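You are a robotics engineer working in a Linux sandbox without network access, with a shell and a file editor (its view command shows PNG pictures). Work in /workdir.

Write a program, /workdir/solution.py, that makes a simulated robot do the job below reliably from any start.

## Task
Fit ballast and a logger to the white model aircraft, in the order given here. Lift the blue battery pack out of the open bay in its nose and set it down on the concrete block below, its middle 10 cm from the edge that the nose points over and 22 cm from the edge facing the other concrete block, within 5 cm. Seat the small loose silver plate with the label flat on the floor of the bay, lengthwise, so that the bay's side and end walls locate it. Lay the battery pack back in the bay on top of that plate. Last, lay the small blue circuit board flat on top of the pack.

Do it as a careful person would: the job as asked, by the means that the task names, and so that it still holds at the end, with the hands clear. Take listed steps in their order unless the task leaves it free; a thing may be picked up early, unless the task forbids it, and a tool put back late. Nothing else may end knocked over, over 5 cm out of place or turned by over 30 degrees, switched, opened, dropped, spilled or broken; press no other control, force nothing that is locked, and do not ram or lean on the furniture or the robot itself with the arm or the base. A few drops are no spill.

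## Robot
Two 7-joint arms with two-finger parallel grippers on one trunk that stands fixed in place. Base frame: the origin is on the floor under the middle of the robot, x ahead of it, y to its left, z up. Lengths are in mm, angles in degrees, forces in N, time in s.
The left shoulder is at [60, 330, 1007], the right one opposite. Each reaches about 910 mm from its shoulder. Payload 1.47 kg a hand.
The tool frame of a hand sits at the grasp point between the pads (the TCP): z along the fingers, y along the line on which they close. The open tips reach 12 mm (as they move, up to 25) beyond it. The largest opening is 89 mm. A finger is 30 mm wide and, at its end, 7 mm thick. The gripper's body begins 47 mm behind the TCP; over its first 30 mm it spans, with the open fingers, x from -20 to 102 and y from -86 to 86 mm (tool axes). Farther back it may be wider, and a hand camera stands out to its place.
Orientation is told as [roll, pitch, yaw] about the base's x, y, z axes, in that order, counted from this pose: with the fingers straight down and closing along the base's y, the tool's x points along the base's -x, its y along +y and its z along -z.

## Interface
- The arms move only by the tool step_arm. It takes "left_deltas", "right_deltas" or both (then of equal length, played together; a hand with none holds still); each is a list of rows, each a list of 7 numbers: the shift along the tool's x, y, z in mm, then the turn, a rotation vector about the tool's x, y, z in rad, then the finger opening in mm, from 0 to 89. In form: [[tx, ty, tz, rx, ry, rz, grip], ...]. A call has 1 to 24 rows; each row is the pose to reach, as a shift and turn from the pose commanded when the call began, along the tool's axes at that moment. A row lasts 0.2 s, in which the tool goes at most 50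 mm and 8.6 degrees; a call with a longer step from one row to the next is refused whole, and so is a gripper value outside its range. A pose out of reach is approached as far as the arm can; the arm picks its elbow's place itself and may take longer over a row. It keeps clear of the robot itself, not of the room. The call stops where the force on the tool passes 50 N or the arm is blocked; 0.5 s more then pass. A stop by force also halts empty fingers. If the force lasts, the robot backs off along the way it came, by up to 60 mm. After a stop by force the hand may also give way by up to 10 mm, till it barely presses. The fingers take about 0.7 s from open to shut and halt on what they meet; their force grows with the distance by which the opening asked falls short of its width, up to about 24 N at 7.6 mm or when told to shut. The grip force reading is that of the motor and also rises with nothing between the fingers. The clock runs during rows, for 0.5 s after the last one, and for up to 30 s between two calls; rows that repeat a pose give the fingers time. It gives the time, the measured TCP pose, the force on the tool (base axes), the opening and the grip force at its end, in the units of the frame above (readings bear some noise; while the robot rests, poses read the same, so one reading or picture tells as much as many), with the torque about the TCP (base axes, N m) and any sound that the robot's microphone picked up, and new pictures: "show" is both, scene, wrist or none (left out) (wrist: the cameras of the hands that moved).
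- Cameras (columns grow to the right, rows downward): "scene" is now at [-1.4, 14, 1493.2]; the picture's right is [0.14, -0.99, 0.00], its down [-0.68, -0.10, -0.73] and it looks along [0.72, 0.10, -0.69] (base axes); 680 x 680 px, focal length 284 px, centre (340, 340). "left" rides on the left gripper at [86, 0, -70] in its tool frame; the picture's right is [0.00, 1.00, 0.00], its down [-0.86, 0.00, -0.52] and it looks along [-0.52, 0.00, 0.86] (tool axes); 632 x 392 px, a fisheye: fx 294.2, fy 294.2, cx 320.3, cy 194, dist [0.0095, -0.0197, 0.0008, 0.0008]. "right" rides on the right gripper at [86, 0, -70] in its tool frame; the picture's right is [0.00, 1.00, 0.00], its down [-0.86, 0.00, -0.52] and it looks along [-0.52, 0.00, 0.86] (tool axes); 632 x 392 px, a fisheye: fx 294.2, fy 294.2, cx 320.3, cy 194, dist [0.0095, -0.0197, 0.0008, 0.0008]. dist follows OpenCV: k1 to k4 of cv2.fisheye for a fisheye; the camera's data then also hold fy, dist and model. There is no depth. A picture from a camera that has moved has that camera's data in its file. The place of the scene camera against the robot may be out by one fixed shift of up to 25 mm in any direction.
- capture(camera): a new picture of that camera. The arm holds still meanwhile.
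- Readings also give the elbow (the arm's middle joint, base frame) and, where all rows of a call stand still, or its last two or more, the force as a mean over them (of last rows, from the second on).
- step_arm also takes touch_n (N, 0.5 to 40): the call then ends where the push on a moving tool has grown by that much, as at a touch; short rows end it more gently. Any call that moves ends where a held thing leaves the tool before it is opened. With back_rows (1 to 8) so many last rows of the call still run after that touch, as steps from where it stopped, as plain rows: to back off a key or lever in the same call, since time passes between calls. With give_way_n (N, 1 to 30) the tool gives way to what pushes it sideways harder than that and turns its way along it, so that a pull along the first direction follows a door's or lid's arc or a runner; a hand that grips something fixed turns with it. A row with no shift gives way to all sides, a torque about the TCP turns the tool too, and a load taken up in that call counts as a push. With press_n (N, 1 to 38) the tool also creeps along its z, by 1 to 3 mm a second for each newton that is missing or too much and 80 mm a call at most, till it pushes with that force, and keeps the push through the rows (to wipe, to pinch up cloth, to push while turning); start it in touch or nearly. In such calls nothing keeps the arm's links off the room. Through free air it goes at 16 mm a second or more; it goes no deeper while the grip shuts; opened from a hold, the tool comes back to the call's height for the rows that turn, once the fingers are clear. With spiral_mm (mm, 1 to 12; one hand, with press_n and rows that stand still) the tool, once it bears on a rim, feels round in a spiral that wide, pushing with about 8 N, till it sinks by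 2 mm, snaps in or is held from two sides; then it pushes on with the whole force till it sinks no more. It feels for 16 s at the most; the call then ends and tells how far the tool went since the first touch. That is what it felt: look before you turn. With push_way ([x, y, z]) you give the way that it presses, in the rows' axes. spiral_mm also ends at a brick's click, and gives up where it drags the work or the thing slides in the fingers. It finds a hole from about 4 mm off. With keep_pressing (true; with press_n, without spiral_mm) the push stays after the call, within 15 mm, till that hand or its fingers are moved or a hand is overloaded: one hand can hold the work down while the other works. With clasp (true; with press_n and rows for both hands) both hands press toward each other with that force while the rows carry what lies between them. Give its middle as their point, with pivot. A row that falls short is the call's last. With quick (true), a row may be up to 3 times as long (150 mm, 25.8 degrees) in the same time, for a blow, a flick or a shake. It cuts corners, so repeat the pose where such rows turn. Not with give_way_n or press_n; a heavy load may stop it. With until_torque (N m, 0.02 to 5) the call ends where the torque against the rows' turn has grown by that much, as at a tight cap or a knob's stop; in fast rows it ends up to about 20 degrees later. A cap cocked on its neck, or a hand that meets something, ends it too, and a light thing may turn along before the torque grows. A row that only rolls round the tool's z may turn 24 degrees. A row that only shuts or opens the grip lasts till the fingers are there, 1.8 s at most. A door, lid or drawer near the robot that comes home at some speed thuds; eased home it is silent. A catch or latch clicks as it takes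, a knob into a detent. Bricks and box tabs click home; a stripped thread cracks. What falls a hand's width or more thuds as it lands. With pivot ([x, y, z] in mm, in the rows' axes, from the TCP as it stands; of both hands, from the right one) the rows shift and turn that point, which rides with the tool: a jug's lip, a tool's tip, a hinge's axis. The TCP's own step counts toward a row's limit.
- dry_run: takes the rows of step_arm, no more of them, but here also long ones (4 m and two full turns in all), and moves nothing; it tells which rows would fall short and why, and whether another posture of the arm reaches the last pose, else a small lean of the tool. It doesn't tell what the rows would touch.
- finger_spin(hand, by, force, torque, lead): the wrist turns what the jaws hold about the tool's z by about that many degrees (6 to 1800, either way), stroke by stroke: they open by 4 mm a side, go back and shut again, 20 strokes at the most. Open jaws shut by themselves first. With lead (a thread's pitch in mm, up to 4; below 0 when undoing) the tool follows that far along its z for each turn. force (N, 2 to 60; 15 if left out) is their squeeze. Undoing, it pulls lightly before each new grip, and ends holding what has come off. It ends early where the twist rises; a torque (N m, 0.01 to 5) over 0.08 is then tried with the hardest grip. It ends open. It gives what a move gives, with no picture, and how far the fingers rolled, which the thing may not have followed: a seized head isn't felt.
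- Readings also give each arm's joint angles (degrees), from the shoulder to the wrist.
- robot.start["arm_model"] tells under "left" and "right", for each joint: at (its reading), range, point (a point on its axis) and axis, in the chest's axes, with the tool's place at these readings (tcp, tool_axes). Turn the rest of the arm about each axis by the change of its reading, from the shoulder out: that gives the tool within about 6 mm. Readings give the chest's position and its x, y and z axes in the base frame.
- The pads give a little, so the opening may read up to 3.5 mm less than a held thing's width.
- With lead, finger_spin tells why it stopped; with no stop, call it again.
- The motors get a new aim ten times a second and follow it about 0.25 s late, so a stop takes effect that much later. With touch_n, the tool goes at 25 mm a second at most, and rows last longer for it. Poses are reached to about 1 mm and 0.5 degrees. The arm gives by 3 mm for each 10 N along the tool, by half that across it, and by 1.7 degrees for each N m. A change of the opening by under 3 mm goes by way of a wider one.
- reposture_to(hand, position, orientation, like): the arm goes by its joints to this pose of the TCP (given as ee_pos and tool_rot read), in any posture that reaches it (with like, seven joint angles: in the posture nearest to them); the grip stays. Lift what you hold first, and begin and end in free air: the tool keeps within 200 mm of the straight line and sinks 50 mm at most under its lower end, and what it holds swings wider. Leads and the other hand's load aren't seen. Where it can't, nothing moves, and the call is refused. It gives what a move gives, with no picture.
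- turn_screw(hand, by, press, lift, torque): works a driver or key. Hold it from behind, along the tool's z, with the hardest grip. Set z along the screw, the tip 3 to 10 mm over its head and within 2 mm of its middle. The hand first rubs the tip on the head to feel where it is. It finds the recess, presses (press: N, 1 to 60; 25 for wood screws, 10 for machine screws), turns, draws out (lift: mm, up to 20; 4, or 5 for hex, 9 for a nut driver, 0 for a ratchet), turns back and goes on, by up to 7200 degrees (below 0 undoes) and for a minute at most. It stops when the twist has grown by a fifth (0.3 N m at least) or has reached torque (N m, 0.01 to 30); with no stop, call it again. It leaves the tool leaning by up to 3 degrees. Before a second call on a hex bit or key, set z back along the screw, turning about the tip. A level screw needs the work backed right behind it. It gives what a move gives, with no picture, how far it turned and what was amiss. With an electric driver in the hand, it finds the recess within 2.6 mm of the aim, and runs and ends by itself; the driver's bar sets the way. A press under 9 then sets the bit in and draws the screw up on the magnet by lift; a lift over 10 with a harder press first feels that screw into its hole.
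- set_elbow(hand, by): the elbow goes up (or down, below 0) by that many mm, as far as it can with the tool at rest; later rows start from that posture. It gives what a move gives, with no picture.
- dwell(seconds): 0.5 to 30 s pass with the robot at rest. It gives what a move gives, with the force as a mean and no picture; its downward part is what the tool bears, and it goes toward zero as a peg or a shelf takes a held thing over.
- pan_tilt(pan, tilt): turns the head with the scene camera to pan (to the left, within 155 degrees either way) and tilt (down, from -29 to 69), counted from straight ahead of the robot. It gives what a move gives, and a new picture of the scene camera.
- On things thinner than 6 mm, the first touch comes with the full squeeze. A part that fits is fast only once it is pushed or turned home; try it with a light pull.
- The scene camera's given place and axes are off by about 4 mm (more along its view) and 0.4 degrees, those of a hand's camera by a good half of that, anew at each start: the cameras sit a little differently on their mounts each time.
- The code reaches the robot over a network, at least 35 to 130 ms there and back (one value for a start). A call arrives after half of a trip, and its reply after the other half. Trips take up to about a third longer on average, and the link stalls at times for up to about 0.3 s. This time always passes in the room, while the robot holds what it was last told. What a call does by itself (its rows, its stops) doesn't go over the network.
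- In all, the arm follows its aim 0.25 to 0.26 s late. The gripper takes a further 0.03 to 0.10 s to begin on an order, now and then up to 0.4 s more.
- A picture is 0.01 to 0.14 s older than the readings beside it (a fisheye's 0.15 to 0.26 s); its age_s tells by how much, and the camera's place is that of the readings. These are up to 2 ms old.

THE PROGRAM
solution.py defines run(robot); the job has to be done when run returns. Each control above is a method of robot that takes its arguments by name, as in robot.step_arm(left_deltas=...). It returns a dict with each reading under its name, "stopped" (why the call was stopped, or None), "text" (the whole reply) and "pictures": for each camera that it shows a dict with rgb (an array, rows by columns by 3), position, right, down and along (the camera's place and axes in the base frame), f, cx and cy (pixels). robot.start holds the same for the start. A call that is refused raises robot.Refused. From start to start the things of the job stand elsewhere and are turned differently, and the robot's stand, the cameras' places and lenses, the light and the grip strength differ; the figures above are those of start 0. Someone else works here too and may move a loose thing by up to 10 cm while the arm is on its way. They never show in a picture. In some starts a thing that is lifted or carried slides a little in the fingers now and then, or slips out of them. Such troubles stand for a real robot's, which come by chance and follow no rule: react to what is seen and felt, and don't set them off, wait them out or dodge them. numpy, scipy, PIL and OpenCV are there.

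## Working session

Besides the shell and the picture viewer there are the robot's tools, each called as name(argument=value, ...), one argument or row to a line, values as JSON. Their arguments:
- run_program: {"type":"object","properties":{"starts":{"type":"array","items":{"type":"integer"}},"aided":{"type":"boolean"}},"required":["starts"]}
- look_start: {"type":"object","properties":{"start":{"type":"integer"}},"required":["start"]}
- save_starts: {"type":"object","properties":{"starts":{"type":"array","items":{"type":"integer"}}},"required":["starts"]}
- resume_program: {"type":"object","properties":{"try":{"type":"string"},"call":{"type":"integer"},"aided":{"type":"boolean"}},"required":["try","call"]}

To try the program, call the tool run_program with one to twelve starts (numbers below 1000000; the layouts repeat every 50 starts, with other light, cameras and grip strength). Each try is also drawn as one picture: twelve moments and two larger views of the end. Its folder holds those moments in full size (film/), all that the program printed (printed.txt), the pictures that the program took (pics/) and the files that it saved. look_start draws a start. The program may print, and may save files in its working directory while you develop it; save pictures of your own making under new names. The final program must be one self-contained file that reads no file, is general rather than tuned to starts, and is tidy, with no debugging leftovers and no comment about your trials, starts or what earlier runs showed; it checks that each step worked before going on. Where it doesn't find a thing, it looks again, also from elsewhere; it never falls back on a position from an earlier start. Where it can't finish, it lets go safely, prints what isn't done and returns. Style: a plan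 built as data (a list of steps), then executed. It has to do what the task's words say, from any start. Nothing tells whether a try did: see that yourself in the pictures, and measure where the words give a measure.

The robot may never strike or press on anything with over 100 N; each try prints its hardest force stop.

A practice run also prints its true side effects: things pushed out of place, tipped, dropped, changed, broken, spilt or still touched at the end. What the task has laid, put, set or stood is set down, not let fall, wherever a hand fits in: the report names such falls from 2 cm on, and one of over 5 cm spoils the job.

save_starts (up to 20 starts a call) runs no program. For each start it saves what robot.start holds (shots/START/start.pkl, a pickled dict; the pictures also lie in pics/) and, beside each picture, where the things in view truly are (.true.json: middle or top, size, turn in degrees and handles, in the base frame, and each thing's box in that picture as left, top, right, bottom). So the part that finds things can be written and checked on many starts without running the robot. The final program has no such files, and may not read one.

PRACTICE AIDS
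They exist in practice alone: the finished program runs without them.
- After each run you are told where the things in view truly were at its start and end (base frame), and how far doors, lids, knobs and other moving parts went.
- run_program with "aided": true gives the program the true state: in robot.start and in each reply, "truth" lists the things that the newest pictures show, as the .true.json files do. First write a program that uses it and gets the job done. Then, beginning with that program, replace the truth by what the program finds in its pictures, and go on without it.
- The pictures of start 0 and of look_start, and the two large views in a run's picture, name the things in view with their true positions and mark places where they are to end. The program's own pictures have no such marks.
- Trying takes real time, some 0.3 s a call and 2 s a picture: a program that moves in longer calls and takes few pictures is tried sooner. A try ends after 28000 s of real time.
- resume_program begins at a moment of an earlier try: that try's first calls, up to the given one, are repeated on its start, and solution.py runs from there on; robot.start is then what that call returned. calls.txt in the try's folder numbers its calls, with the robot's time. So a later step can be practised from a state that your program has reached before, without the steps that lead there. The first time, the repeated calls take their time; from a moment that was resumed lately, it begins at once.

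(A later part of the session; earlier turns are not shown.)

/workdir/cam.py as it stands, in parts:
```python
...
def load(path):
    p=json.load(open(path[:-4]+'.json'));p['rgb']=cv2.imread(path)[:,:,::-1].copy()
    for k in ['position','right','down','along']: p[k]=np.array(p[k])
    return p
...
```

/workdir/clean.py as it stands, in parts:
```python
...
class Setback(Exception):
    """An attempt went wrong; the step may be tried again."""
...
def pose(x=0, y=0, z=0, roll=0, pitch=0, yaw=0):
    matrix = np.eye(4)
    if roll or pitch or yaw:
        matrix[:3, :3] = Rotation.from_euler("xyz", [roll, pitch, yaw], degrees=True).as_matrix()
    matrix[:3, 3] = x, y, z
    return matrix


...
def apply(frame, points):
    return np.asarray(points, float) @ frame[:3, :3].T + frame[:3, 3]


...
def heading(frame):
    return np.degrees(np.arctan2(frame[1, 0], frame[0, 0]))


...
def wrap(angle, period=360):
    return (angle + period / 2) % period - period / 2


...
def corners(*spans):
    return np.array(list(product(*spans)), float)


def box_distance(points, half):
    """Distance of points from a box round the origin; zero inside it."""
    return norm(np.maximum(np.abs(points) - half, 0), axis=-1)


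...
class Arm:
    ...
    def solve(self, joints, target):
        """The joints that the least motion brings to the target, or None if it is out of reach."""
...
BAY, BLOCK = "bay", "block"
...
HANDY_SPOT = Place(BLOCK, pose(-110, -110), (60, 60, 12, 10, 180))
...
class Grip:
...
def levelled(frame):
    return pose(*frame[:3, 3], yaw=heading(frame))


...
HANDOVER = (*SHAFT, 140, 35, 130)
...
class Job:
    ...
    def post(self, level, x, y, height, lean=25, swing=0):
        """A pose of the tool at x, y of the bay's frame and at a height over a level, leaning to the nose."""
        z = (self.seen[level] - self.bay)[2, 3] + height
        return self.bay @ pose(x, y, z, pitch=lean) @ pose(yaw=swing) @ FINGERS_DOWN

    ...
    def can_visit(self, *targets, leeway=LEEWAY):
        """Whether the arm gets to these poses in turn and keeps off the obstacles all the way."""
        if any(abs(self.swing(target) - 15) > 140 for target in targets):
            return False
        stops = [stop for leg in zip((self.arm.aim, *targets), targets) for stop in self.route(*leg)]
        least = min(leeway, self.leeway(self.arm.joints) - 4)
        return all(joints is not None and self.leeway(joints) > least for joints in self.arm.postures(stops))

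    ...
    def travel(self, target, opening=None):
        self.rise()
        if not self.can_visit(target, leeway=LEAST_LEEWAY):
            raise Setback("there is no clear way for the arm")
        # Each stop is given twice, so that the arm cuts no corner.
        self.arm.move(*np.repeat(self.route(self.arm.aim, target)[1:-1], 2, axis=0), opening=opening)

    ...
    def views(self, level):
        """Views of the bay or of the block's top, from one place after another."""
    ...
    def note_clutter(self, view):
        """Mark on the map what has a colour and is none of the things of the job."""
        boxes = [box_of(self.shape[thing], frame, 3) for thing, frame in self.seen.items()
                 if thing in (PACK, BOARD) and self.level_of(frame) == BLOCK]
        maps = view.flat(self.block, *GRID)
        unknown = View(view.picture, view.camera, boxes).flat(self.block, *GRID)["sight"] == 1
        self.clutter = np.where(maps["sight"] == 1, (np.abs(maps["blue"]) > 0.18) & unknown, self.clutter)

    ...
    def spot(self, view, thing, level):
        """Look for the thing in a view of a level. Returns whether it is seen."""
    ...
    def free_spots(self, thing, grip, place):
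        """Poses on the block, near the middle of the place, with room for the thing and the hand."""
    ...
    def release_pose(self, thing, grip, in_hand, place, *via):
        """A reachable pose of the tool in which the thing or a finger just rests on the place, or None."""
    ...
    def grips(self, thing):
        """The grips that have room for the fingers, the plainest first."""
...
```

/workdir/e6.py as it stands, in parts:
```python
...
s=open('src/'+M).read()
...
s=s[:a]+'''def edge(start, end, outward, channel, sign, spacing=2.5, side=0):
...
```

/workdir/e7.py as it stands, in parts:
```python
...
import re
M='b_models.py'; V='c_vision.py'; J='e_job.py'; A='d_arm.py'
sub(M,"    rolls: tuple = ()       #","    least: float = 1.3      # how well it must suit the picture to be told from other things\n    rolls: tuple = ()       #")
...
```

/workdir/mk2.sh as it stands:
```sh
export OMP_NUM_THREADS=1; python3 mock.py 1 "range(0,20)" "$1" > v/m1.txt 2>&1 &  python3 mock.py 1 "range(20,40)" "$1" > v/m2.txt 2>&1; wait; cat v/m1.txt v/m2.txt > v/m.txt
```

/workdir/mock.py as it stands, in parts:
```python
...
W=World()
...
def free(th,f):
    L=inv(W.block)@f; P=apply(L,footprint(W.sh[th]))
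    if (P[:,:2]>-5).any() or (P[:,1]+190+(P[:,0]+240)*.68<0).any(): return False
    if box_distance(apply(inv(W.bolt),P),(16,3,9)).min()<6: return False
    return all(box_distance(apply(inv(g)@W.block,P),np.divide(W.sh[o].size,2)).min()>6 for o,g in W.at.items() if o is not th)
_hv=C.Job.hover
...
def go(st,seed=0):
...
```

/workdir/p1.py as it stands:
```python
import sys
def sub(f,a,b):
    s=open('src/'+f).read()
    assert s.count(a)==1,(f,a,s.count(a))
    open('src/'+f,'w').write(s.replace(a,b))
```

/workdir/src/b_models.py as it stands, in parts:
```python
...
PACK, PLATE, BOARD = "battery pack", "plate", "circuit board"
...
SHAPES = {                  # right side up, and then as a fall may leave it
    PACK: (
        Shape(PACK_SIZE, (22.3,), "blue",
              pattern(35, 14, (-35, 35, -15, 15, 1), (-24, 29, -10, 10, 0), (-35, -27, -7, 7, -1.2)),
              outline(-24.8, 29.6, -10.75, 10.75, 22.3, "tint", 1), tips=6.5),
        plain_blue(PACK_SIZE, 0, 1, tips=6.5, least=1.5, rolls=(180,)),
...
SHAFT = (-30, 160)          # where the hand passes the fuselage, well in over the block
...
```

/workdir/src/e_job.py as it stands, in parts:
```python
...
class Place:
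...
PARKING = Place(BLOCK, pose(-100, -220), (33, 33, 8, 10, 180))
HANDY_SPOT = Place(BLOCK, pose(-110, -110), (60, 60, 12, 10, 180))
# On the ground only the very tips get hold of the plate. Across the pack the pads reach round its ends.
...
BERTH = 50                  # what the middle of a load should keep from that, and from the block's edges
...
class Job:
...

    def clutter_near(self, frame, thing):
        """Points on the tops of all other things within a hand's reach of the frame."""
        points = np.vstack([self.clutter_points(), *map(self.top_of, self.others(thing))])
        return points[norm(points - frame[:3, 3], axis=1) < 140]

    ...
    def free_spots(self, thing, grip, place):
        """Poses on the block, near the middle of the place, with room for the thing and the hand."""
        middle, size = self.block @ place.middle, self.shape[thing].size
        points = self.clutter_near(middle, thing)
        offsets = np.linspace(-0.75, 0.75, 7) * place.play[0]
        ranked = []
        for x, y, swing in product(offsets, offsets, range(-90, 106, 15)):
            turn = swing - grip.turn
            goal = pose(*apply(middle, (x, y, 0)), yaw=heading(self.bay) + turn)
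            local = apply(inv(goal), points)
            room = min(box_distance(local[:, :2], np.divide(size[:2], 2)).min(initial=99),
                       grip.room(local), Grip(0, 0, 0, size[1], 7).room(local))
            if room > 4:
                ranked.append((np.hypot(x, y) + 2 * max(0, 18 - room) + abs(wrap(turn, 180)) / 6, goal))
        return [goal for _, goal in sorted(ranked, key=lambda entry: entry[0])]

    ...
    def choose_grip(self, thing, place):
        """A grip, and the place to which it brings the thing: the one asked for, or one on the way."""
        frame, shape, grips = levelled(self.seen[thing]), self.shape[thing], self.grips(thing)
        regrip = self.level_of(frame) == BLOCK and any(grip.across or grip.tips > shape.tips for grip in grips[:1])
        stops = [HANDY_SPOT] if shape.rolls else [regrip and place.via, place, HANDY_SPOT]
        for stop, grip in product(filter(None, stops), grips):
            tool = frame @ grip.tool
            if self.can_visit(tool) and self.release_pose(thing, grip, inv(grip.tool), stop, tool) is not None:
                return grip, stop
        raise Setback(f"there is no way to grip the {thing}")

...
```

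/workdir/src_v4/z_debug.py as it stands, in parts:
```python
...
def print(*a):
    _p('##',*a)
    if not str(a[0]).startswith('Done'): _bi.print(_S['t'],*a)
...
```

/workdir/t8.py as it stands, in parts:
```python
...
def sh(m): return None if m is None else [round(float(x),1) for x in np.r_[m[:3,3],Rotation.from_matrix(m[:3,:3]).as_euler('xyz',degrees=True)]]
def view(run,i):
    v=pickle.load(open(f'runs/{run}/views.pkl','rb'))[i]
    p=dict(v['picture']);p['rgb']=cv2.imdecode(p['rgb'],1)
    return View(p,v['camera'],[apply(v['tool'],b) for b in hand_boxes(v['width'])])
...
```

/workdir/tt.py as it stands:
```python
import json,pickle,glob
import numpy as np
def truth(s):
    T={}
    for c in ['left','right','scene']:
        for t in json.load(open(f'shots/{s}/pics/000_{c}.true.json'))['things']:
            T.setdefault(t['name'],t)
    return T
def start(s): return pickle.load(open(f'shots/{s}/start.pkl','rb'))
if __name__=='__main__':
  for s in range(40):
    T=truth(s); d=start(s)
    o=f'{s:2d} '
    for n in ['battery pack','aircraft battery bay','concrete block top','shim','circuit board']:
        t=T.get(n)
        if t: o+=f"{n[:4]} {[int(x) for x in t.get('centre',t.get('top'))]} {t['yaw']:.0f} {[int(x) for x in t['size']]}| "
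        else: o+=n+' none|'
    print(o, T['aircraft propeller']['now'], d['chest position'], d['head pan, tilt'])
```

View /workdir/v/a.png

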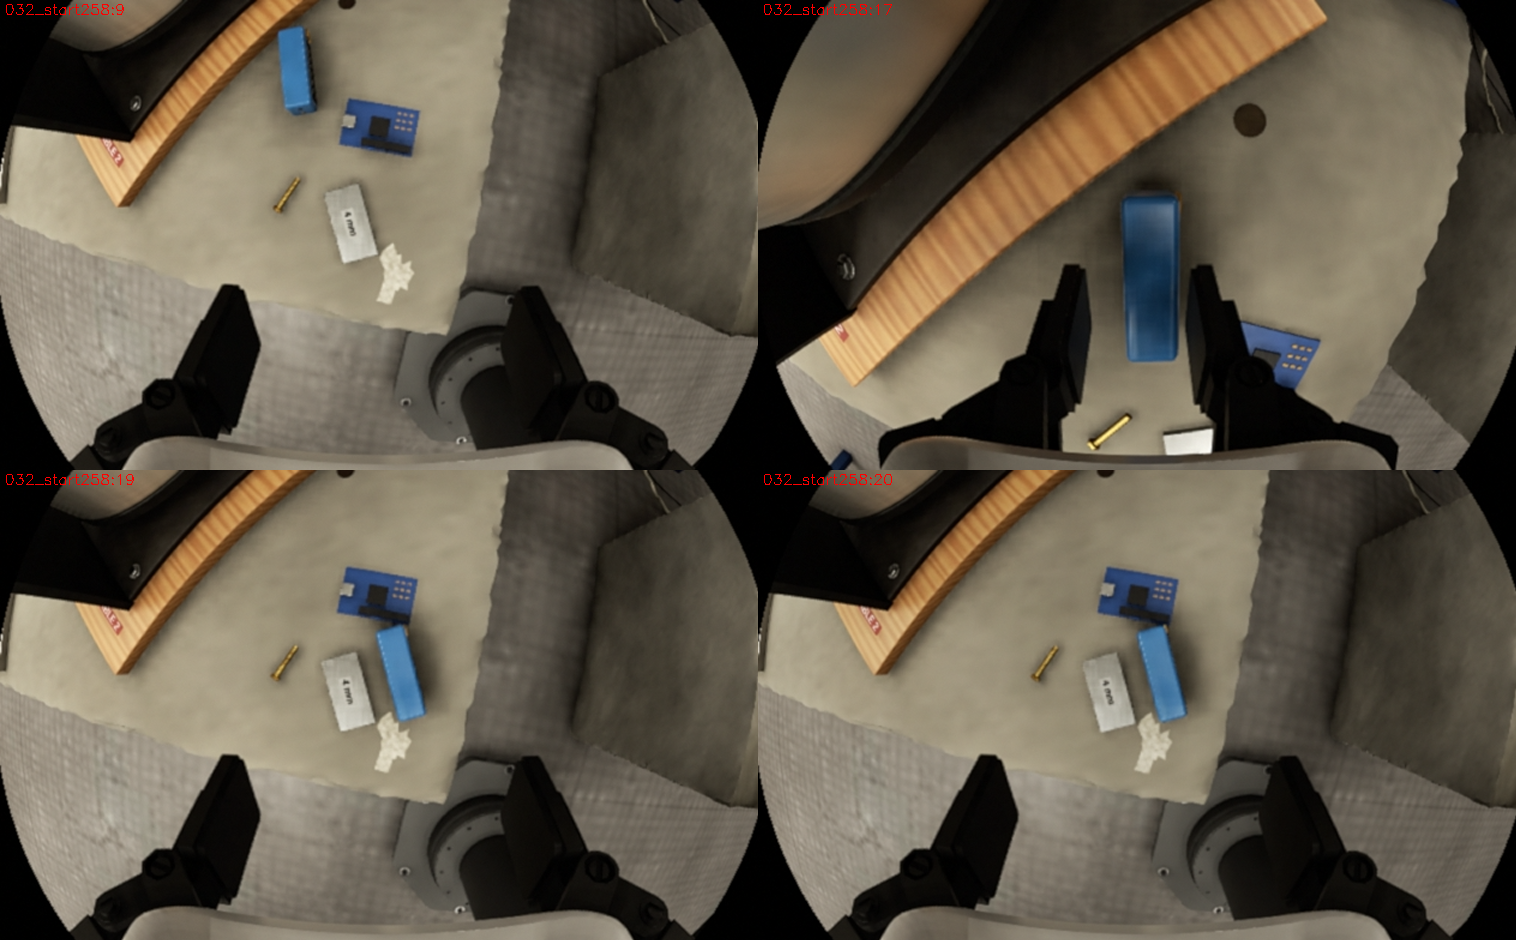

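```bash
cd /workdir && cat t8.py | head -30; grep -n " \. " runs/032_start258/log.txt | sed -n '20,60p' | cut -c1-190; grep -n "block\|find_block\|survey" runs/032_start258/log.txt | cut -c1-200
```

```text
import pickle,cv2,time,numpy as np
from clean import *
def sh(m): return None if m is None else [round(float(x),1) for x in np.r_[m[:3,3],Rotation.from_matrix(m[:3,:3]).as_euler('xyz',degrees=True)]]
def view(run,i):
    v=pickle.load(open(f'runs/{run}/views.pkl','rb'))[i]
    p=dict(v['picture']);p['rgb']=cv2.imdecode(p['rgb'],1)
    return View(p,v['camera'],[apply(v['tool'],b) for b in hand_boxes(v['width'])])
if __name__=='__main__':
  R='024_start215'
  for i in (9,10,11,12):
    f,q=match(view(R,i),SHAPES[PACK][0],pose(630,-9,548,yaw=131),110,ANYHOW,ALL_ROUND);print(i,sh(f),round(q,2))
  pack=pose(621,-38,549,yaw=130.7)
  for i in range(13,18):
    v=view(R,i);t=time.time();out=[]
    for turn,slope in product((0,90,180,270),(25,40)):
        g=pack@pose(yaw=turn)@pose(PACK_SIZE[turn%180>0]/2,0,PACK_SIZE[2],pitch=slope)@pose(15)
        for k,s in enumerate(SHAPES[PLATE]):
            f,q=match(v,s,g,40,ANYHOW,ALL_ROUND)
            if q>s.least-0.15: out.append((turn,slope,k,sh(f@pose(z=2)),round(q,2)))
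    print(i,round(time.time()-t,1),*out,sep='\n   ')
42:  40.5    . 20 l [627.3, 107.9, 1027.3] [-0.1, 0.2, 145.7] w 30.0 27.9 F [-1.5, -1.2, 2.2] [62, 60, -94, 65, 64, 104, -41]   
43:  42.0    . 21 l [628.6, 109.1, 1058.6] [-0.3, 0.2, 145.8] w 30.0 28.1 F [-0.2, 0.8, -0.1] [58, 58, -92, 58, 63, 107, -38]   
44:  46.9    . 22 l [650.2, -27.6, 612.0] [-1.1, 12.5, 138.0] w 15.4 3.4 F [-0.6, -0.2, 1.2] [69, 99, -74, 67, 101, 62, -44]   
45:  48.0    . 23 l [650.1, -25.8, 611.1] [-1.0, 12.4, 138.0] w 0.1 22.6 F [0.2, -0.2, 0.2] [69, 99, -74, 67, 101, 62, -45]   stopped in row 3 (left hand): the held thing left the tool
47:  53.0    . 24 l [607.3, 123.6, 1070.2] [0.1, 15.1, 145.6] w 88.8 0.0 F [-0.7, 0.2, 0.1] [80, 55, -103, 88, 66, 91, -49]   
48:  53.9    . 25 l [607.2, 123.3, 1070.1] [0.1, 15.1, 145.6] w 88.8 0.1 F [-0.2, 0.5, 0.4] [80, 55, -103, 88, 66, 91, -49]  PIC 
51:  56.2    . 26 l [576.6, 113.9, 1089.2] [-0.2, 15.0, 146.0] w 88.8 0.0 F [0.2, 0.5, -0.5] [86, 54, -107, 91, 64, 93, -47]   
52:  57.2    . 27 l [576.7, 113.8, 1089.1] [-0.2, 14.9, 145.9] w 88.8 0.0 F [0.0, 0.6, -0.2] [86, 54, -107, 91, 64, 93, -47]  PIC 
55:  62.6    . 28 l [490.4, -14.1, 736.4] [0.0, 25.0, 145.7] w 88.8 0.0 F [0.1, 0.4, 0.5] [111, 80, -75, 122, 110, 56, -52]   
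56:  63.5    . 29 l [490.5, -14.1, 736.4] [0.1, 24.9, 145.7] w 88.8 0.0 F [0.3, -0.5, 0.4] [111, 80, -75, 122, 110, 56, -52]  PIC 
61:  72.6    . 30 l [489.5, -14.4, 736.5] [0.1, 24.9, 145.7] w 88.8 0.1 F [-0.9, -0.9, 0.2] [111, 80, -75, 122, 110, 56, -52]   
62:  73.5    . 31 l [489.5, -14.4, 736.5] [0.1, 24.9, 145.7] w 88.8 0.0 F [-0.8, 0.0, 0.1] [111, 80, -75, 122, 110, 56, -52]  PIC 
67:  79.0    . 32 l [488.3, -15.0, 736.4] [0.1, 24.9, 145.7] w 88.8 0.1 F [-0.2, -0.5, 0.2] [111, 80, -75, 122, 110, 56, -52]   
68:  79.9    . 33 l [488.4, -14.9, 736.4] [0.1, 24.9, 145.7] w 88.8 0.1 F [-0.3, 0.0, 0.6] [111, 80, -75, 122, 110, 56, -52]  PIC 
73:  85.3    . 34 l [489.2, -14.6, 736.5] [-0.4, 25.3, 145.5] w 88.8 0.1 F [-0.1, 0.3, -0.4] [112, 80, -75, 122, 110, 55, -52]   
74:  86.3    . 35 l [489.2, -14.7, 736.5] [-0.4, 25.3, 145.5] w 88.8 0.0 F [-0.2, -0.5, 0.0] [112, 80, -75, 122, 110, 55, -52]  PIC 
79:  91.7    . 36 l [488.8, -14.7, 736.5] [0.1, 24.9, 145.7] w 88.8 0.1 F [0.1, 0.1, 0.5] [111, 80, -75, 122, 110, 55, -52]   
80:  92.7    . 37 l [488.8, -14.4, 736.5] [0.1, 24.9, 145.7] w 88.8 0.0 F [0.4, -0.3, 0.2] [111, 80, -75, 122, 110, 55, -52]  PIC 
85:  98.0    . 38 l [488.8, -14.4, 736.5] [0.1, 24.9, 145.7] w 88.8 0.1 F [0.4, -0.3, 0.2] [111, 80, -75, 122, 110, 55, -52]   
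86:  99.0    . 39 l [488.8, -14.4, 736.5] [0.1, 24.9, 145.7] w 88.8 0.1 F [-0.2, -0.6, -0.4] [111, 80, -75, 122, 110, 55, -52]  PIC 
91: 104.6    . 40 l [489.2, -14.4, 736.5] [0.1, 24.9, 146.2] w 88.8 0.0 F [-0.2, -0.2, 0.3] [111, 80, -75, 122, 110, 55, -52]   
92: 105.5    . 41 l [489.2, -14.4, 736.5] [0.1, 24.9, 146.2] w 88.8 0.1 F [-0.4, 0.4, 0.2] [111, 80, -75, 122, 110, 55, -52]  PIC 
97: 111.0    . 42 l [489.3, -14.3, 736.7] [-0.4, 25.3, 145.5] w 88.8 0.1 F [0.1, -0.6, 0.6] [112, 80, -75, 122, 110, 55, -52]   
98: 112.0    . 43 l [489.3, -14.4, 736.7] [-0.4, 25.3, 145.5] w 88.8 0.0 F [0.1, -0.4, -0.2] [112, 80, -75, 122, 110, 55, -52]  PIC 
103: 115.8    . 44 l [647.2, -32.7, 610.9] [0.0, 19.8, 152.8] w 35.6 0.1 F [-0.5, -0.5, 0.4] [76, 100, -72, 74, 107, 53, -34]   
104: 116.8    . 45 l [647.0, -32.8, 611.1] [0.0, 19.9, 152.8] w 35.6 0.1 F [-0.9, -0.6, 0.4] [76, 100, -72, 74, 107, 53, -34]  PIC 
107: 122.6    . 46 l [645.0, -36.5, 611.0] [0.0, 19.9, 153.8] w 35.6 0.0 F [0.2, 0.3, -0.2] [76, 100, -72, 74, 106, 53, -32]   
108: 126.7    . 47 l [644.9, -36.8, 583.7] [0.0, 19.8, 153.8] w 35.6 0.0 F [-0.4, -0.2, 0.5] [74, 102, -71, 71, 107, 50, -31] T  
110: 127.6    . 48 l [644.1, -36.0, 584.7] [0.4, 20.2, 153.9] w 35.6 0.1 F [-0.1, -0.4, 0.6] [75, 101, -70, 71, 107, 50, -32]   
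111: 128.8    . 49 l [644.4, -36.0, 585.1] [0.4, 20.2, 153.9] w 21.9 27.7 F [-0.3, 0.3, 1.0] [75, 101, -70, 71, 107, 50, -32]   
112: 130.2    . 50 l [644.2, -36.2, 611.5] [0.4, 20.2, 153.9] w 21.9 27.7 F [0.3, -0.1, -1.0] [76, 99, -72, 75, 107, 53, -32]   
113: 132.1    . 51 l [503.4, -44.6, 612.0] [-0.1, 20.2, 160.6] w 21.9 28.1 F [0.4, -0.1, -0.3] [103, 93, -65, 102, 109, 48, -26]   
114: 133.1    . 52 l [503.9, -44.6, 612.1] [-0.1, 20.2, 160.6] w 21.9 27.7 F [-0.5, 0.0, -0.9] [103, 93, -65, 102, 109, 48, -26]  PIC 
116: 134.5    . 53 l [505.0, -46.9, 592.5] [0.0, 14.0, 161.0] w 21.9 27.9 F [0.2, 0.2, 0.9] [98, 94, -65, 97, 104, 53, -23]   
117: 135.6    . 54 l [505.4, -46.8, 592.4] [0.0, 14.2, 161.0] w 21.9 27.8 F [-0.5, -0.2, 0.5] [98, 94, -65, 97, 104, 52, -23] T  stopped in row 3 (left hand): touch
119: 137.0    . 55 l [505.6, -46.8, 592.3] [-0.1, 13.5, 161.0] w 26.1 0.1 F [0.5, -0.4, -0.3] [98, 94, -65, 96, 103, 53, -23]   
120: 137.9    . 56 l [506.5, -47.3, 611.4] [-0.1, 13.5, 161.0] w 26.1 0.0 F [0.5, -0.1, 0.2] [98, 92, -66, 98, 101, 54, -23]   
121: 140.1    . 57 l [488.2, -15.7, 736.9] [0.0, 24.8, 145.9] w 88.8 0.0 F [0.4, 0.0, 0.4] [112, 80, -75, 122, 110, 56, -52]   
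122: 141.0    . 58 l [488.3, -15.8, 736.5] [0.0, 24.8, 145.9] w 88.8 0.0 F [-0.4, 0.2, 0.5] [112, 80, -75, 122, 110, 56, -52]  PIC 
127: 151.5    . 59 l [489.9, -14.1, 735.4] [0.0, 24.8, 145.9] w 88.8 0.1 F [0.2, 0.1, -0.6] [111, 80, -75, 122, 110, 56, -52]   
128: 152.5    . 60 l [489.9, -14.2, 735.4] [0.0, 24.8, 145.9] w 88.8 0.1 F [1.0, -0.6, 0.3] [111, 80, -75, 122, 110, 56, -52]  PIC 
24:  15.8 block [389.7, -14.2, 542.7, 0.0, 0.0, 133.7] 0.97 [617.7, 65.6, 542.7, 0.0, 0.0, 133.7]
25:  15.8 ## Done: find the concrete block
29:  20.6 find survey_block230 v 4 plate [524.2, -5.1, 546.8, -0.5, -2.2, 161.6] s 0.95 m 0.88
30:  20.6 ## Done: see what lies on the block
134: 166.4 ## Not done: set the battery pack down on the block; seat the plate on the floor of the bay; lay the battery pack on the plate; lay the circuit board on the pack; get the hand clear
```

```bash
cd /workdir && cat > t20.py <<'E'
import pickle,time,collections,tt,clean as C
from t8 import *
R='032_start258'
V=pickle.load(open(f'runs/{R}/views.pkl','rb'))
class Rb: start=tt.start(258)
def mk(i):
    job=Job(Rb)
    bay=levelled(V[2]['finds'][0][-1]); bay=bay@pose(yaw=0 if bay[0,0]<0 else 180)
    job.seen={BAY:bay,BLOCK:pose(389.7,-14.2,545.5,yaw=133.7)}
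    job.seen[BOARD]=pose(577,-70,545.5,yaw=45);job.seen[PLATE]=pose(524,-6,545.5,yaw=161)
    job.note_clutter(view(R,4))
    for k in range(9,i+1):
        if k in(9,17,19):
            v=view(R,k)
            for t in (PLATE,BOARD,PACK) if k!=17 else (PACK,): job.spot(v,t,BLOCK)
    a=job.arm; a.reading=dict(Rb.start); a.aim=V[i]['tool']
    a.reading['left_joint angles']=a.solve(np.array([111,80,-75,122,110,56,-52.]),a.aim)
    return job
if __name__=='__main__':
  for i in (9,19):
    job=mk(i); fr=levelled(job.seen[PACK]); print(i,sh(job.seen[PACK]))
    t=time.time();G=job.grips(PACK); print(len(G),time.time()-t)
    for g in G[:60]:
        tool=fr@g.tool; cv=job.can_visit(tool)
        if cv:
            t=time.time();sp=job.free_spots(PACK,g,HANDY_SPOT);t1=time.time()-t
            print(g,len(sp),job.release_pose(PACK,g,inv(g.tool),HANDY_SPOT,tool) is not None,round(t1,2),round(time.time()-t,2))
    cv2.imwrite(f'v/cl{i}.png',job.clutter.astype(np.uint8)*255)
E
python3 t20.py
```

```text
9 [654.8, -37.4, 548.1, -8.1, 1.7, 153.6]
140 0.022432565689086914
Grip(turn=0, lean=20, shift=0, width=22, gap=7, tips=10, over=2) 0 False 0.11 0.2
Grip(turn=0, lean=15, shift=7, width=22, gap=7, tips=10, over=2) 0 False 0.09 0.19
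Grip(turn=0, lean=30, shift=0, width=22, gap=7, tips=10, over=2) 0 False 0.09 0.18
Grip(turn=0, lean=20, shift=-7, width=22, gap=7, tips=10, over=2) 0 False 0.09 0.19
Grip(turn=0, lean=20, shift=7, width=22, gap=7, tips=10, over=2) 0 False 0.09 0.18
19 [519.4, -51.1, 565.1, 0.6, 12.4, 161.5]
140 0.017435073852539062
Grip(turn=0, lean=0, shift=-7, width=22, gap=7, tips=10, over=2) 0 False 0.09 0.19
Grip(turn=0, lean=5, shift=-7, width=22, gap=7, tips=10, over=2) 0 False 0.09 0.19
Grip(turn=0, lean=10, shift=-7, width=22, gap=7, tips=10, over=2) 0 False 0.1 0.2
Grip(turn=0, lean=0, shift=-14, width=22, gap=7, tips=10, over=2) 0 False 0.1 0.2
Grip(turn=0, lean=5, shift=-14, width=22, gap=7, tips=10, over=2) 0 False 0.1 0.19
Grip(turn=0, lean=10, shift=-14, width=22, gap=7, tips=10, over=2) 0 False 0.09 0.19
Grip(turn=0, lean=0, shift=-22, width=22, gap=7, tips=10, over=2) 0 False 0.09 0.19
Grip(turn=0, lean=5, shift=-22, width=22, gap=7, tips=10, over=2) 0 False 0.09 0.18
Grip(turn=0, lean=10, shift=-22, width=22, gap=7, tips=10, over=2) 0 False 0.1 0.19
Grip(turn=0, lean=0, shift=0, width=22, gap=7, tips=10, over=2) 0 False 0.12 0.23
Grip(turn=0, lean=5, shift=0, width=22, gap=7, tips=10, over=2) 0 False 0.1 0.2
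Grip(turn=0, lean=10, shift=0, width=22, gap=7, tips=10, over=2) 0 False 0.1 0.2
Grip(turn=0, lean=0, shift=7, width=22, gap=7, tips=10, over=2) 0 False 0.09 0.19
Grip(turn=0, lean=15, shift=0, width=22, gap=7, tips=10, over=2) 0 False 0.09 0.18
Grip(turn=0, lean=5, shift=7, width=22, gap=7, tips=10, over=2) 0 False 0.09 0.17
Grip(turn=0, lean=20, shift=0, width=22, gap=7, tips=10, over=2) 0 False 0.08 0.17
Grip(turn=270, lean=0, shift=0, width=70, gap=7, tips=10, over=2) 0 False 0.1 0.2
Grip(turn=90, lean=0, shift=0, width=70, gap=7, tips=10, over=2) 0 False 0.1 0.2
Grip(turn=0, lean=10, shift=7, width=22, gap=7, tips=10, over=2) 0 False 0.09 0.17
Grip(turn=270, lean=5, shift=0, width=70, gap=7, tips=10, over=2) 0 False 0.09 0.19
Grip(turn=90, lean=5, shift=0, width=70, gap=7, tips=10, over=2) 0 False 0.1 0.19
Grip(turn=0, lean=0, shift=14, width=22, gap=7, tips=10, over=2) 0 False 0.09 0.18
Grip(turn=0, lean=15, shift=-7, width=22, gap=7, tips=10, over=2) 0 False 0.09 0.17
Grip(turn=0, lean=15, shift=7, width=22, gap=7, tips=10, over=2) 0 False 0.08 0.17
Grip(turn=0, lean=30, shift=0, width=22, gap=7, tips=10, over=2) 0 False 0.08 0.16
Grip(turn=270, lean=10, shift=0, width=70, gap=7, tips=10, over=2) 0 False 0.09 0.18
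Grip(turn=90, lean=10, shift=0, width=70, gap=7, tips=10, over=2) 0 False 0.09 0.17
Grip(turn=0, lean=5, shift=14, width=22, gap=7, tips=10, over=2) 0 False 0.08 0.17
Grip(turn=0, lean=20, shift=-7, width=22, gap=7, tips=10, over=2) 0 False 0.09 0.18
Grip(turn=0, lean=20, shift=7, width=22, gap=7, tips=10, over=2) 0 False 0.1 0.19
Grip(turn=270, lean=0, shift=-7, width=70, gap=7, tips=10, over=2) 0 False 0.1 0.2
Grip(turn=270, lean=0, shift=7, width=70, gap=7, tips=10, over=2) 0 False 0.11 0.21
Grip(turn=90, lean=0, shift=-7, width=70, gap=7, tips=10, over=2) 0 False 0.1 0.2
Grip(turn=90, lean=0, shift=7, width=70, gap=7, tips=10, over=2) 0 False 0.1 0.2
Grip(turn=270, lean=15, shift=0, width=70, gap=7, tips=10, over=2) 0 False 0.09 0.19
Grip(turn=90, lean=15, shift=0, width=70, gap=7, tips=10, over=2) 0 False 0.1 0.2
Grip(turn=0, lean=10, shift=14, width=22, gap=7, tips=10, over=2) 0 False 0.09 0.18
Grip(turn=270, lean=5, shift=-7, width=70, gap=7, tips=10, over=2) 0 False 0.1 0.19
Grip(turn=270, lean=5, shift=7, width=70, gap=7, tips=10, over=2) 0 False 0.09 0.19
```

```bash
cd /workdir && ls *.py *.sh; grep -l "import mock\|from mock" *.py; nproc
```

```text
base.py
build.sh
cam.py
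cl.py
clean.py
col.py
cov.py
e1.py
e2.py
e3.py
e4.py
e5.py
e6.py
e7.py
ev.py
ev1.py
ev2.py
ev3.py
ev4.py
ev5.py
fe.py
flatv.py
h1.py
h2.py
hold.py
kin.py
lg.sh
m_.py
marg.py
mk.sh
mk2.sh
mock.py
mont.py
p1.py
r1.py
rs.py
sh2.py
slips.sh
solution.py
t1.py
t10.py
t11.py
t12.py
t13.py
t14.py
t15.py
t2.py
t20.py
t3.py
t4.py
t5.py
t6.py
t7.py
t8.py
t9.py
tt.py
vw.py
cov.py
sh2.py
t11.py
2
```

```bash
cd /workdir && cat cov.py; echo ------; cat t11.py; echo -----; cat sh2.py; sh slips.sh 017; sh slips.sh 02; sh slips.sh 032; cat slips.sh
```

```text
import sys,mock,tt,numpy as np,clean as C
from clean import *
from mock import W,Rob
from builtins import print
stands={}
for st in range(40): stands.setdefault(tuple(tt.truth(st)['aircraft battery bay']['top'][:2]),[]).append(st)
for k in sorted(stands)[int(sys.argv[1])::2]:
    st=stands[k][0]
    P=C.PLAN[:]; C.PLAN[:]=P[:4]; import io,contextlib
    with contextlib.redirect_stdout(io.StringIO()): mock.go(st)
    C.PLAN[:]=P
    j=W.job; j.clutter[:]=False; del j.seen[BOARD]
    print(k,len(stands[k]))
    for y in(-190,-130,-80,-30):
        row=''
        for x in(-130,-160,-190,-220,-250):
            s=''
            for yaw in(0,22,45,67):
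                j.seen[PLATE]=j.block@pose(x,y,yaw=yaw)
                g=[g for g in j.grips(PLATE) if g.shift==-7 and g.lean in(0,10,20,30,40)]
                g=next((g for g in sorted(g,key=lambda g:g.lean) if j.can_visit(j.seen[PLATE]@g.tool)),None)
                s+='-' if g is None else str(g.lean//10)
            row+=s+' '
        print('  ',y,row)
------
import mock,sys
from mock import *
N=collections.Counter()
_cs=C.Job.check_support
def cs(s,place):
    x, y, _ = apply(inv(s.bay), s.seen[place.ground][:3, 3]); sw=s.swing(s.aim_at(place))
    r=[bool(s.can_visit(s.post(BLOCK,x+50,y,CRUISE,lean=0,swing=sw/3),*t,leeway=8)) for t in ((),(s.aim_at(place),))]
    N[(s.grip.across,int(round(sw/30)*30),*r)]+=1
    return _cs(s,place)
C.Job.check_support=cs
mock.print=lambda *a,**k:'Setback' in a[-1] and print(*a)
for st in range(40): go(st,0)
for k in sorted(N): print(k,N[k])
-----
import sys,mock,tt,numpy as np,clean as C,io,contextlib
from clean import *
from mock import W
from builtins import print
stands={}
for st in range(40): stands.setdefault(tuple(tt.truth(st)['aircraft battery bay']['top'][:2]),[]).append(st)
jobs=[]
for k in sorted(stands):
    P=C.PLAN[:]; C.PLAN[:]=P[:4]
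    with contextlib.redirect_stdout(io.StringIO()): mock.go(stands[k][0])
    C.PLAN[:]=P; jobs.append(W.job)
for x,y,lean,sw in[(-30,160,25,0),(-45,145,30,0),(-55,140,35,0),(-55,140,25,-30),(-60,130,25,-50),(-60,120,20,-60),(-60,120,30,-60),(-45,120,25,-45),(-60,145,35,0),(-65,150,40,0)]:
    worst={}
    for j in jobs:
        st=[j.post(BLOCK,x,y,65,lean,sw),j.post(BAY,x,y,65,lean,sw)]
        for q in j.arm.postures(st):
            if q is None: worst['reach']=0;break
            c,r=j.arm.spheres(q)
            for n,(f,h) in OBSTACLES.items(): worst[n]=min(worst.get(n,999),int((box_distance(apply(inv(j.bay@f),c),h)-r).min()))
            worst['j']=min(worst.get('j',999),int(j.arm.joint_room(q)))
    print(x,y,lean,sw,np.round((inv(j.block)@st[0])[:2,3]),worst)
017_start38 152.2 #80 [586.9,106.2,615.2] w 30.2 	154.2 #81 [532.0,-6.6,644.5] w 0.0 stopped in row 7 
017_start55 101.7 #55 [615.2,65.8,615.1] w 59.4 	103.8 #56 [565.9,-41.3,675.7] w 0.1 stopped in row 8 
017_start58 71.0 #38 [522.8,-6.7,574.9] w 30.2 	72.4 #39 [522.6,-6.0,615.4] w 0.0 
017_start58 117.3 #63 [617.8,72.6,585.7] w 59.5 	119.3 #64 [617.3,73.9,613.9] w 0.0 stopped in row 3 
032_start222 81.0 #40 [523.9,48.1,613.8] w 59.8 	82.3 #41 [541.7,64.7,615.1] w 0.0 stopped in row 4 
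032_start239 42.0 #21 [663.9,144.4,1059.7] w 29.9 	43.2 #22 [635.3,83.3,1060.3] w 0.3 stopped in row 3 
032_start251 42.7 #21 [664.1,144.0,1061.0] w 15.9 	43.8 #22 [647.4,104.4,1063.5] w 0.0 stopped in row 3 
032_start258 46.9 #22 [650.2,-27.6,612.0] w 15.4 	48.0 #23 [650.1,-25.8,611.1] w 0.1 stopped in row 3 
032_start262 77.8 #39 [576.0,-15.4,615.1] w 4.6 	78.8 #40 [592.5,-18.4,616.1] w 0.0 stopped in row 3 
032_start262 171.6 #91 [694.3,59.8,615.5] w 5.4 	172.6 #92 [694.3,59.6,615.5] w 0.2 stopped in row 3 
032_start262 188.6 #101 [692.0,59.2,615.8] w 30.0 	190.3 #102 [703.4,-31.6,618.2] w 0.0 
for f in runs/$1_start*/log.txt; do grep -B2 "Setback: the load slipped" $f | grep " \. " | sed -E "s|^ *([0-9.]+) +\. ([0-9]+) l? ?(\[[^]]*\]) (\[[^]]*\]) (w [0-9.]+).*\] +(PIC)?(.*)|\1 #\2 \3 \5 \7|" | sed 's/(left hand): the held thing left the tool//; s/, /,/g' | paste - - | sed "s|^|$(echo $f | cut -d/ -f2) |" | cut -c1-150; donegrep: runs/02_start*/log.txt: No such file or directory
```

```bash
cd /workdir && cat > fall.py <<'E'
"""mock: the first time that a thing is picked, it lies instead anywhere near the shaft, any side up"""
import mock,sys
from mock import *
def hv(s,th,*a,**k):
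    if W.shove is th:
        W.shove=None; W.sh[th]=SHAPES[th][W.rng.integers(len(SHAPES[th]))]
        c=s.post(BLOCK,*SHAFT,0)[:2,3]
        for _ in range(200):
            f=pose(*(c+W.rng.normal(0,50,2)),550,yaw=W.rng.uniform(0,360))
            if free(th,f): break
        W.at[th]=f; LOG.append(f'fall{th[:2]}#{SHAPES[th].index(W.sh[th])}{np.round((inv(W.block)@f)[:2,3])}{wrap(heading(f)-146,180):.0f}')
        raise Setback('fell')
    return mock._hv(s,th,*a,**k)
C.Job.hover=hv
def to(s):
    s.travel(s.post(BAY,*HANDOVER)); th=s.held; up=SHAPES[th][0]
    W.sh[th]=s.shape[th]=up; s.grip=Grip(0,0,-7,up.size[1],12,up.tips); s.in_hand=inv(s.grip.tool)
    s.arm.robot.held=(th,s.in_hand.copy()); s.arm.robot.w=up.size[1]; LOG.append('TURN')
C.Job.turn_over=to
mock.VERB=int(sys.argv[1])
for seed in eval(sys.argv[3]):
    for st in eval(sys.argv[2]): go(st,seed)
E
cat > fl.sh <<'E'
export OMP_NUM_THREADS=1; python3 fall.py 1 "range(0,20)" "$1" > v/f1.txt 2>&1 &  python3 fall.py 1 "range(20,40)" "$1" > v/f2.txt 2>&1; wait; cat v/f1.txt v/f2.txt > v/f.txt
E
time timeout 560 sh fl.sh "[1,2,3]"; cat v/f1.txt v/f2.txt | cut -c1-4 | sort | uniq -c; cat v/f1.txt v/f2.txt | grep FAIL | sed 's/\[Setback: fell\]//' | cut -c1-260
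```

```text
      6 FAIL
    114 ok  
FAIL 8 1 [628, 109] j4 79 cl 26 cpu 13.2 fallba#1[-118.  -33.]5  [Setback: there is no way to grip the battery pack] [Not done: set the battery pack down on the block; ]
FAIL 12 1 [699, 109] j4 60 cl 26 cpu 1.8 fallba#2[-234.  -97.]84  [Setback: there is no way to grip the battery pack] [Not done: set the battery pack down on the block; ]
FAIL 19 1 [593, 145] j4 91 cl 26 cpu 13.3 fallba#1[ -86. -121.]-42  [Setback: there is no way to grip the battery pack] [Not done: set the battery pack down on the block; ]
FAIL 26 1 [593, 74] j4 80 cl 21 cpu 3.8 fallba#1[-219. -148.]-80  [Setback: there is no way to grip the battery pack] [Not done: set the battery pack down on the block; ]
FAIL 30 1 [593, 74] j4 80 cl 21 cpu 4.2 fallba#1[-218. -156.]75  [Setback: there is no way to grip the battery pack] [Not done: set the battery pack down on the block; ]
FAIL 39 1 [663, 145] j4 77 cl 26 cpu 2.6 fallba#1[-273. -120.]-78  [Setback: there is no way to grip the battery pack] [Not done: set the battery pack down on the block; ]
real	6m48.750s
user	11m6.024s
sys	0m6.851s
```

```bash
cd /workdir && rm -rf src_v5 && cp -r src src_v5 && cat > e1.py <<'E'
from p1 import sub
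sub('e_job.py','HANDY_SPOT = Place(BLOCK, pose(-110, -110), (60, 60, 12, 10, 180))','HANDY_SPOT = Place(BLOCK, pose(-110, -110), (60, 140, 12, 10, 180))')
sub('e_job.py','''        points = self.clutter_near(middle, thing)
        offsets = np.linspace(-0.75, 0.75, 7) * place.play[0]
        ranked = []
        for x, y, swing in product(offsets, offsets, range(-90, 106, 15)):
''','''        points = self.clutter_near(middle, thing, place.play[1] + 50)
        xs, ys = (np.linspace(-0.75, 0.75, count) * play for count, play in zip((7, 13), place.play))
        ranked = []
        for x, y, swing in product(xs, ys[place.middle[1, 3] + ys < -BERTH], range(-90, 106, 15)):
''')
sub('e_job.py','''    def clutter_near(self, frame, thing):
        """Points on the tops of all other things within a hand's reach of the frame."""''','''    def clutter_near(self, frame, thing, radius=140):
        """Points on the tops of all other things round the frame."""''')
sub('e_job.py','axis=1) < 140]','axis=1) < radius]')
sub('e_job.py','''            if self.can_visit(tool) and self.release_pose(thing, grip, inv(grip.tool), stop, tool) is not None:
                return grip, stop
''','''            if self.can_visit(tool) and (shape.rolls and grip.frees_an_end
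                                         or self.release_pose(thing, grip, inv(grip.tool), stop, tool) is not None):
                return grip, stop
''')
E
python3 e1.py && sh build.sh && python3 fall.py 1 "[8,12,19,26,30,39]" "[1]" | sed 's/\[Setback: fell\]//' | cut -c1-260;  python3 fall.py 2 "[12,26]" "[1]" | grep "^ *no" | cut -c1-60 | awk '{print $1,$2,$3,$5,$6}' | sort | uniq -c | sort -rn | head -20
```

```text
ok   8 1 [628, 109] j4 58 cl 13 cpu 0.2 fallba#1[-118.  -33.]5  ba(0,0,-7,7)>HANDY_ TURN pl(90,0,0,7)>ACROSS pl(90,0,0,7)>BAY_FL ba(0,0,0,7)>ON_PLA ci(180,0,0,7)>ON_PAC
ok   12 1 [699, 109] j4 36 cl 9 cpu 0.8 fallba#2[-234.  -97.]84  ba(90,30,0,7)>HANDY_ ba(180,0,-7,7)>HANDY_ TURN pl(90,0,0,7)>ACROSS pl(90,0,0,7)>BAY_FL ba(0,10,0,7)>ON_PLA ci(0,10,-7,7)>ON_PAC
ok   19 1 [593, 145] j4 75 cl 24 cpu 0.1 fallba#1[ -86. -121.]-42  ba(0,0,-7,7)>HANDY_ TURN pl(270,0,0,7)>ACROSS pl(270,0,0,7)>BAY_FL ba(0,0,0,7)>ON_PLA ci(180,0,0,7)>ON_PAC
ok   26 1 [593, 74] j4 53 cl 14 cpu 0.6 fallba#1[-219. -148.]-80  ba(90,10,0,7)>HANDY_ ba(180,10,-7,7)>HANDY_ TURN pl(180,0,0,7)>ACROSS pl(270,0,0,7)>BAY_FL ba(0,0,0,7)>ON_PLA ci(0,0,0,7)>ON_PAC
ok   30 1 [593, 74] j4 42 cl 15 cpu 0.8 fallba#1[-218. -156.]75  ba(270,5,0,2)>HANDY_ ba(0,10,-7,7)>HANDY_ TURN pl(0,0,0,7)>ACROSS pl(90,0,0,7)>BAY_FL ba(0,0,0,7)>ON_PLA ci(180,0,0,7)>ON_PAC
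ok   39 1 [663, 145] j4 46 cl 12 cpu 0.9 fallba#1[-273. -120.]-78  ba(90,30,0,7)>HANDY_ ba(0,0,-7,7)>HANDY_ TURN pl(0,0,0,7)>ACROSS pl(90,0,0,7)>BAY_FL ba(0,0,0,7)>ON_PLA ci(180,0,0,7)>ON_PAC
     40 no 1 shaker link 6.0
     37 no 1 propeller link 3.0
     18 no 1 propeller link 3.2
     13 no 1 shaker link 7.8
      8 no 2 shaker link 6.0
      8 no 1 propeller link 1.8
      7 no 2 propeller link 3.0
      3 no 2 fuselage link 7.0
      3 no 1 shaker link 4.8
      2 no 1 wing link 4.8
      1 no 2 swing  
      1 no 2 fuselage link 7.8
      1 no 2 fuselage link 7.6
      1 no 2 fuselage link 7.2
      1 no 1 propeller link 3.8
      1 no 1 propeller link 2.8
      1 no 1 fuselage link 3.8
```

```bash
cd /workdir && cp src_v5/e_job.py src/e_job.py && cat > e1.py <<'E'
from p1 import sub
sub('e_job.py','HANDY_SPOT = Place(BLOCK, pose(-110, -110), (60, 60, 12, 10, 180))','HANDY_SPOT = Place(BLOCK, pose(-110, -110), (60, 140, 12, 10, 180))')
sub('e_job.py','''        middle, size = self.block @ place.middle, self.shape[thing].size
        points = self.clutter_near(middle, thing)
        offsets = np.linspace(-0.75, 0.75, 7) * place.play[0]
        ranked = []
        for x, y, swing in product(offsets, offsets, range(-90, 106, 15)):
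            turn = swing - grip.turn
            goal = pose(*apply(middle, (x, y, 0)), yaw=heading(self.bay) + turn)
            local = apply(inv(goal), points)
            room = min(box_distance(local[:, :2], np.divide(size[:2], 2)).min(initial=99),
                       grip.room(local), Grip(0, 0, 0, size[1], 7).room(local))
            if room > 4:
                ranked.append((np.hypot(x, y) + 2 * max(0, 18 - room) + abs(wrap(turn, 180)) / 6, goal))
''','''        size, ranked = self.shape[thing].size, []
        for offset in corners(np.linspace(-0.75, 0.75, 7), np.linspace(-0.75, 0.75, 13)) * place.play[:2]:
            spot = place.middle @ pose(*offset)
            if spot[:2, 3].max() > -BERTH:
                continue
            points = self.clutter_near(self.block @ spot, thing)
            for turn in np.arange(-90, 106, 15) - grip.turn:
                goal = pose(*(self.block @ spot)[:3, 3], yaw=heading(self.bay) + turn)
                local = apply(inv(goal), points)
                room = min(box_distance(local[:, :2], np.divide(size[:2], 2)).min(initial=99),
                           grip.room(local), Grip(0, 0, 0, size[1], 7).room(local))
                if room > 4:
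                    ranked.append((norm(offset) + 2 * max(0, 18 - room) + abs(wrap(turn, 180)) / 6, goal))
''')
sub('e_job.py','axis=1) < 140]','axis=1) < 100]')
sub('e_job.py','''            if self.can_visit(tool) and self.release_pose(thing, grip, inv(grip.tool), stop, tool) is not None:
                return grip, stop
''','''            if not self.can_visit(tool):
                continue
            to_other_hand = shape.rolls and grip.frees_an_end
            if to_other_hand or self.release_pose(thing, grip, inv(grip.tool), stop, tool) is not None:
                return grip, stop
''')
E
python3 e1.py && sh build.sh && time timeout 570 sh fl.sh "[1,4,5]"; cat v/f1.txt v/f2.txt | cut -c1-4 | sort | uniq -c; cat v/f1.txt v/f2.txt | grep FAIL | sed 's/\[Setback: fell\]//' | cut -c1-260
```

```text
    120 ok  
real	2m51.266s
user	5m28.135s
sys	0m6.138s
```

```bash
cd /workdir && time timeout 570 sh fl.sh "[2,3,7,10,13]"; cat v/f1.txt v/f2.txt | cut -c1-4 | sort | uniq -c; cat v/f1.txt v/f2.txt | grep FAIL | sed 's/\[Setback: fell\]//' | cut -c1-260
```

```text
    200 ok  
real	5m34.330s
user	10m40.256s
sys	0m8.993s
```

```bash
cd /workdir && time timeout 570 sh mk2.sh "[0,1,2,3]"; grep -c "^ok" v/m.txt; grep FAIL v/m.txt | cut -c1-260; awk '{print $10}' v/m.txt | sort -n | tail -3
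```

```text
159
FAIL 12 2 [699, 109] j4 45 cl 12 cpu 2.5 ba(0,10,0,3)>PARKIN pl(180,0,0,7)>ACROSS pl(270,5,0,7)>BAY_FL ba(0,10,0,7)>ON_PLA shove[-240. -105.] ci(0,10,-7,7)>ON_PAC [Setback: there is no way to grip the circuit board] [Not done: lay the circuit board on the pack
cpu
cpu
cpu
real	4m41.854s
user	8m35.658s
sys	0m7.021s
```

```bash
cd /workdir && python3 mock.py 2 "[12]" "[2]" | sed -n '/shove/,$p' | head -150 | cut -c1-130 | awk '{print $1,$2,$3,$4,$5,$6,$12,$13,$14}' | head -150 | sort | uniq -c | sort -k4,4 -k5,5nr | head -60; python3 - <<'E'
import tt
print(tt.truth(12)['circuit board'])
E
```

```text
      1 ci(0,10,-7,7)>ON_PAC        
      1 shove[-240. -105.]       
     36 !! out of reach     
      1 no 1 propeller 74 link 3.2 -8 [ 53.
      1 no 1 propeller 73 link 3.2 -15 [ 54.
      1 no 1 propeller 71 link 3.0 -8 [ 50.
      1 no 1 propeller 66 link 3.0 -14 [ 51.
      1 no 1 propeller 65 link 3.0 -8 [ 47.
      1 no 1 propeller 64 link 3.2 -23 [ 52.
      1 no 1 propeller 61 link 3.0 -14 [ 48.
      1 no 1 propeller 61 link 3.0 -8 [ 45.
      1 no 1 propeller 61 link 3.2 -27 [ 52.
      1 no 1 propeller 59 link 3.0 -27 [ 51.
      1 no 1 propeller 59 link 3.2 -27 [ 51.
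      1 no 1 propeller 57 link 3.0 -27 [ 49.
      1 no 1 propeller 57 link 3.0 -27 [ 50.
      1 no 1 propeller 56 link 3.0 -14 [ 45.
      1 no 1 propeller 55 link 3.0 -27 [ 49.
      1 no 1 propeller 55 link 3.0 -53 [ 39.
      1 no 1 propeller 55 link 3.0 -53 [ 44.
      1 no 1 propeller 54 link 3.0 -53 [ 38.
      1 no 1 propeller 54 link 3.0 -53 [ 45.
      1 no 1 propeller 54 link 3.0 -53 [ 47.
      1 no 1 propeller 53 link 3.0 -53 [ 38.
      1 no 1 propeller 53 link 3.2 -53 [ 51.
      1 no 1 propeller 52 link 3.0 -27 [ 47.
      1 no 1 propeller 52 link 3.0 -53 [ 38.
      1 no 1 propeller 52 link 3.0 -53 [ 39.
      1 no 1 propeller 51 link 3.0 -66 [ 51.
      1 no 1 propeller 51 link 3.2 127 [ 51.
      1 no 1 propeller 50 link 3.0 -53 [ 39.
      1 no 1 propeller 50 link 3.0 -53 [ 41.
      1 no 1 propeller 50 link 3.0 -66 [ 51.
      2 no 1 propeller 50 link 3.0 -53 [ 40.
      1 no 1 propeller 49 link 3.0 -53 [ 39.
      1 no 1 propeller 49 link 3.0 -53 [ 40.
      1 no 1 propeller 49 link 3.0 -66 [ 50.
      1 no 1 propeller 49 link 3.0 -66 [ 51.
      1 no 1 propeller 48 link 3.0 -27 [ 44.
      1 no 1 propeller 48 link 3.0 -53 [ 38.
      1 no 1 propeller 48 link 3.0 -53 [ 39.
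      1 no 1 propeller 48 link 3.0 -53 [ 40.
      1 no 1 propeller 48 link 3.0 -53 [ 41.
      1 no 1 propeller 48 link 3.0 -53 [ 43.
      2 no 1 propeller 48 link 3.0 -66 [ 50.
      1 no 1 propeller 47 link 3.0 -53 [ 39.
      1 no 1 propeller 47 link 3.0 -53 [ 40.
      1 no 1 propeller 47 link 3.0 -53 [ 41.
      2 no 1 propeller 47 link 3.0 -66 [ 50.
      1 no 1 propeller 46 link 3.0 -53 [ 39.
      1 no 1 propeller 46 link 3.0 -66 [ 50.
      2 no 1 propeller 46 link 3.0 -53 [ 40.
      2 no 1 propeller 46 link 3.0 -66 [ 49.
      1 no 1 propeller 45 link 3.0 -66 [ 48.
      1 no 1 propeller 45 link 3.0 -66 [ 49.
      2 no 1 propeller 45 link 3.0 -53 [ 40.
      1 no 1 propeller 44 link 3.0 -66 [ 48.
      2 no 1 propeller 44 link 3.0 -53 [ 40.
      2 no 1 propeller 43 link 3.0 -66 [ 48.
      1 no 1 propeller 42 link 3.0 -53 [ 40.
{'name': 'circuit board', 'centre': [653.0, -42.0, 554.0], 'size': [60.0, 40.0, 9.0], 'yaw': 93.0, 'tilt': 0, 'foot_top_z': [550.0, 559.0], 'box': [247, 182, 267, 194]}Traceback (most recent call last):
  File "/workdir/mock.py", line 124, in <module>
    for st in eval(sys.argv[2]): go(st,seed)
                                 ~~^^^^^^^^^
  File "/workdir/mock.py", line 119, in go
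    print('FAIL' if any('Not done' in l for l in LOG) else 'ok  ',st,seed,[int(x) for x in b[:2]],f'j4 {W.j4:.0f} cl {W.cl:.0f} cpu {W.cpu:.1f}',('\n' if VERB>1 else ' ').join(LOG if VERB>1 else list(dict.fromkeys(LOG))),flush=True)
    ~~~~~^^^^^^^^^^^^^^^^^^^^^^^^^^^^^^^^^^^^^^^^^^^^^^^^^^^^^^^^^^^^^^^^^^^^^^^^^^^^^^^^^^^^^^^^^^^^^^^^^^^^^^^^^^^^^^^^^^^^^^^^^^^^^^^^^^^^^^^^^^^^^^^^^^^^^^^^^^^^^^^^^^^^^^^^^^^^^^^^^^^^^^^^^^^^^^^^^^^^^^^^^^^^^^^^^^^^^^^^^^^^^^^
BrokenPipeError: [Errno 32] Broken pipe
```

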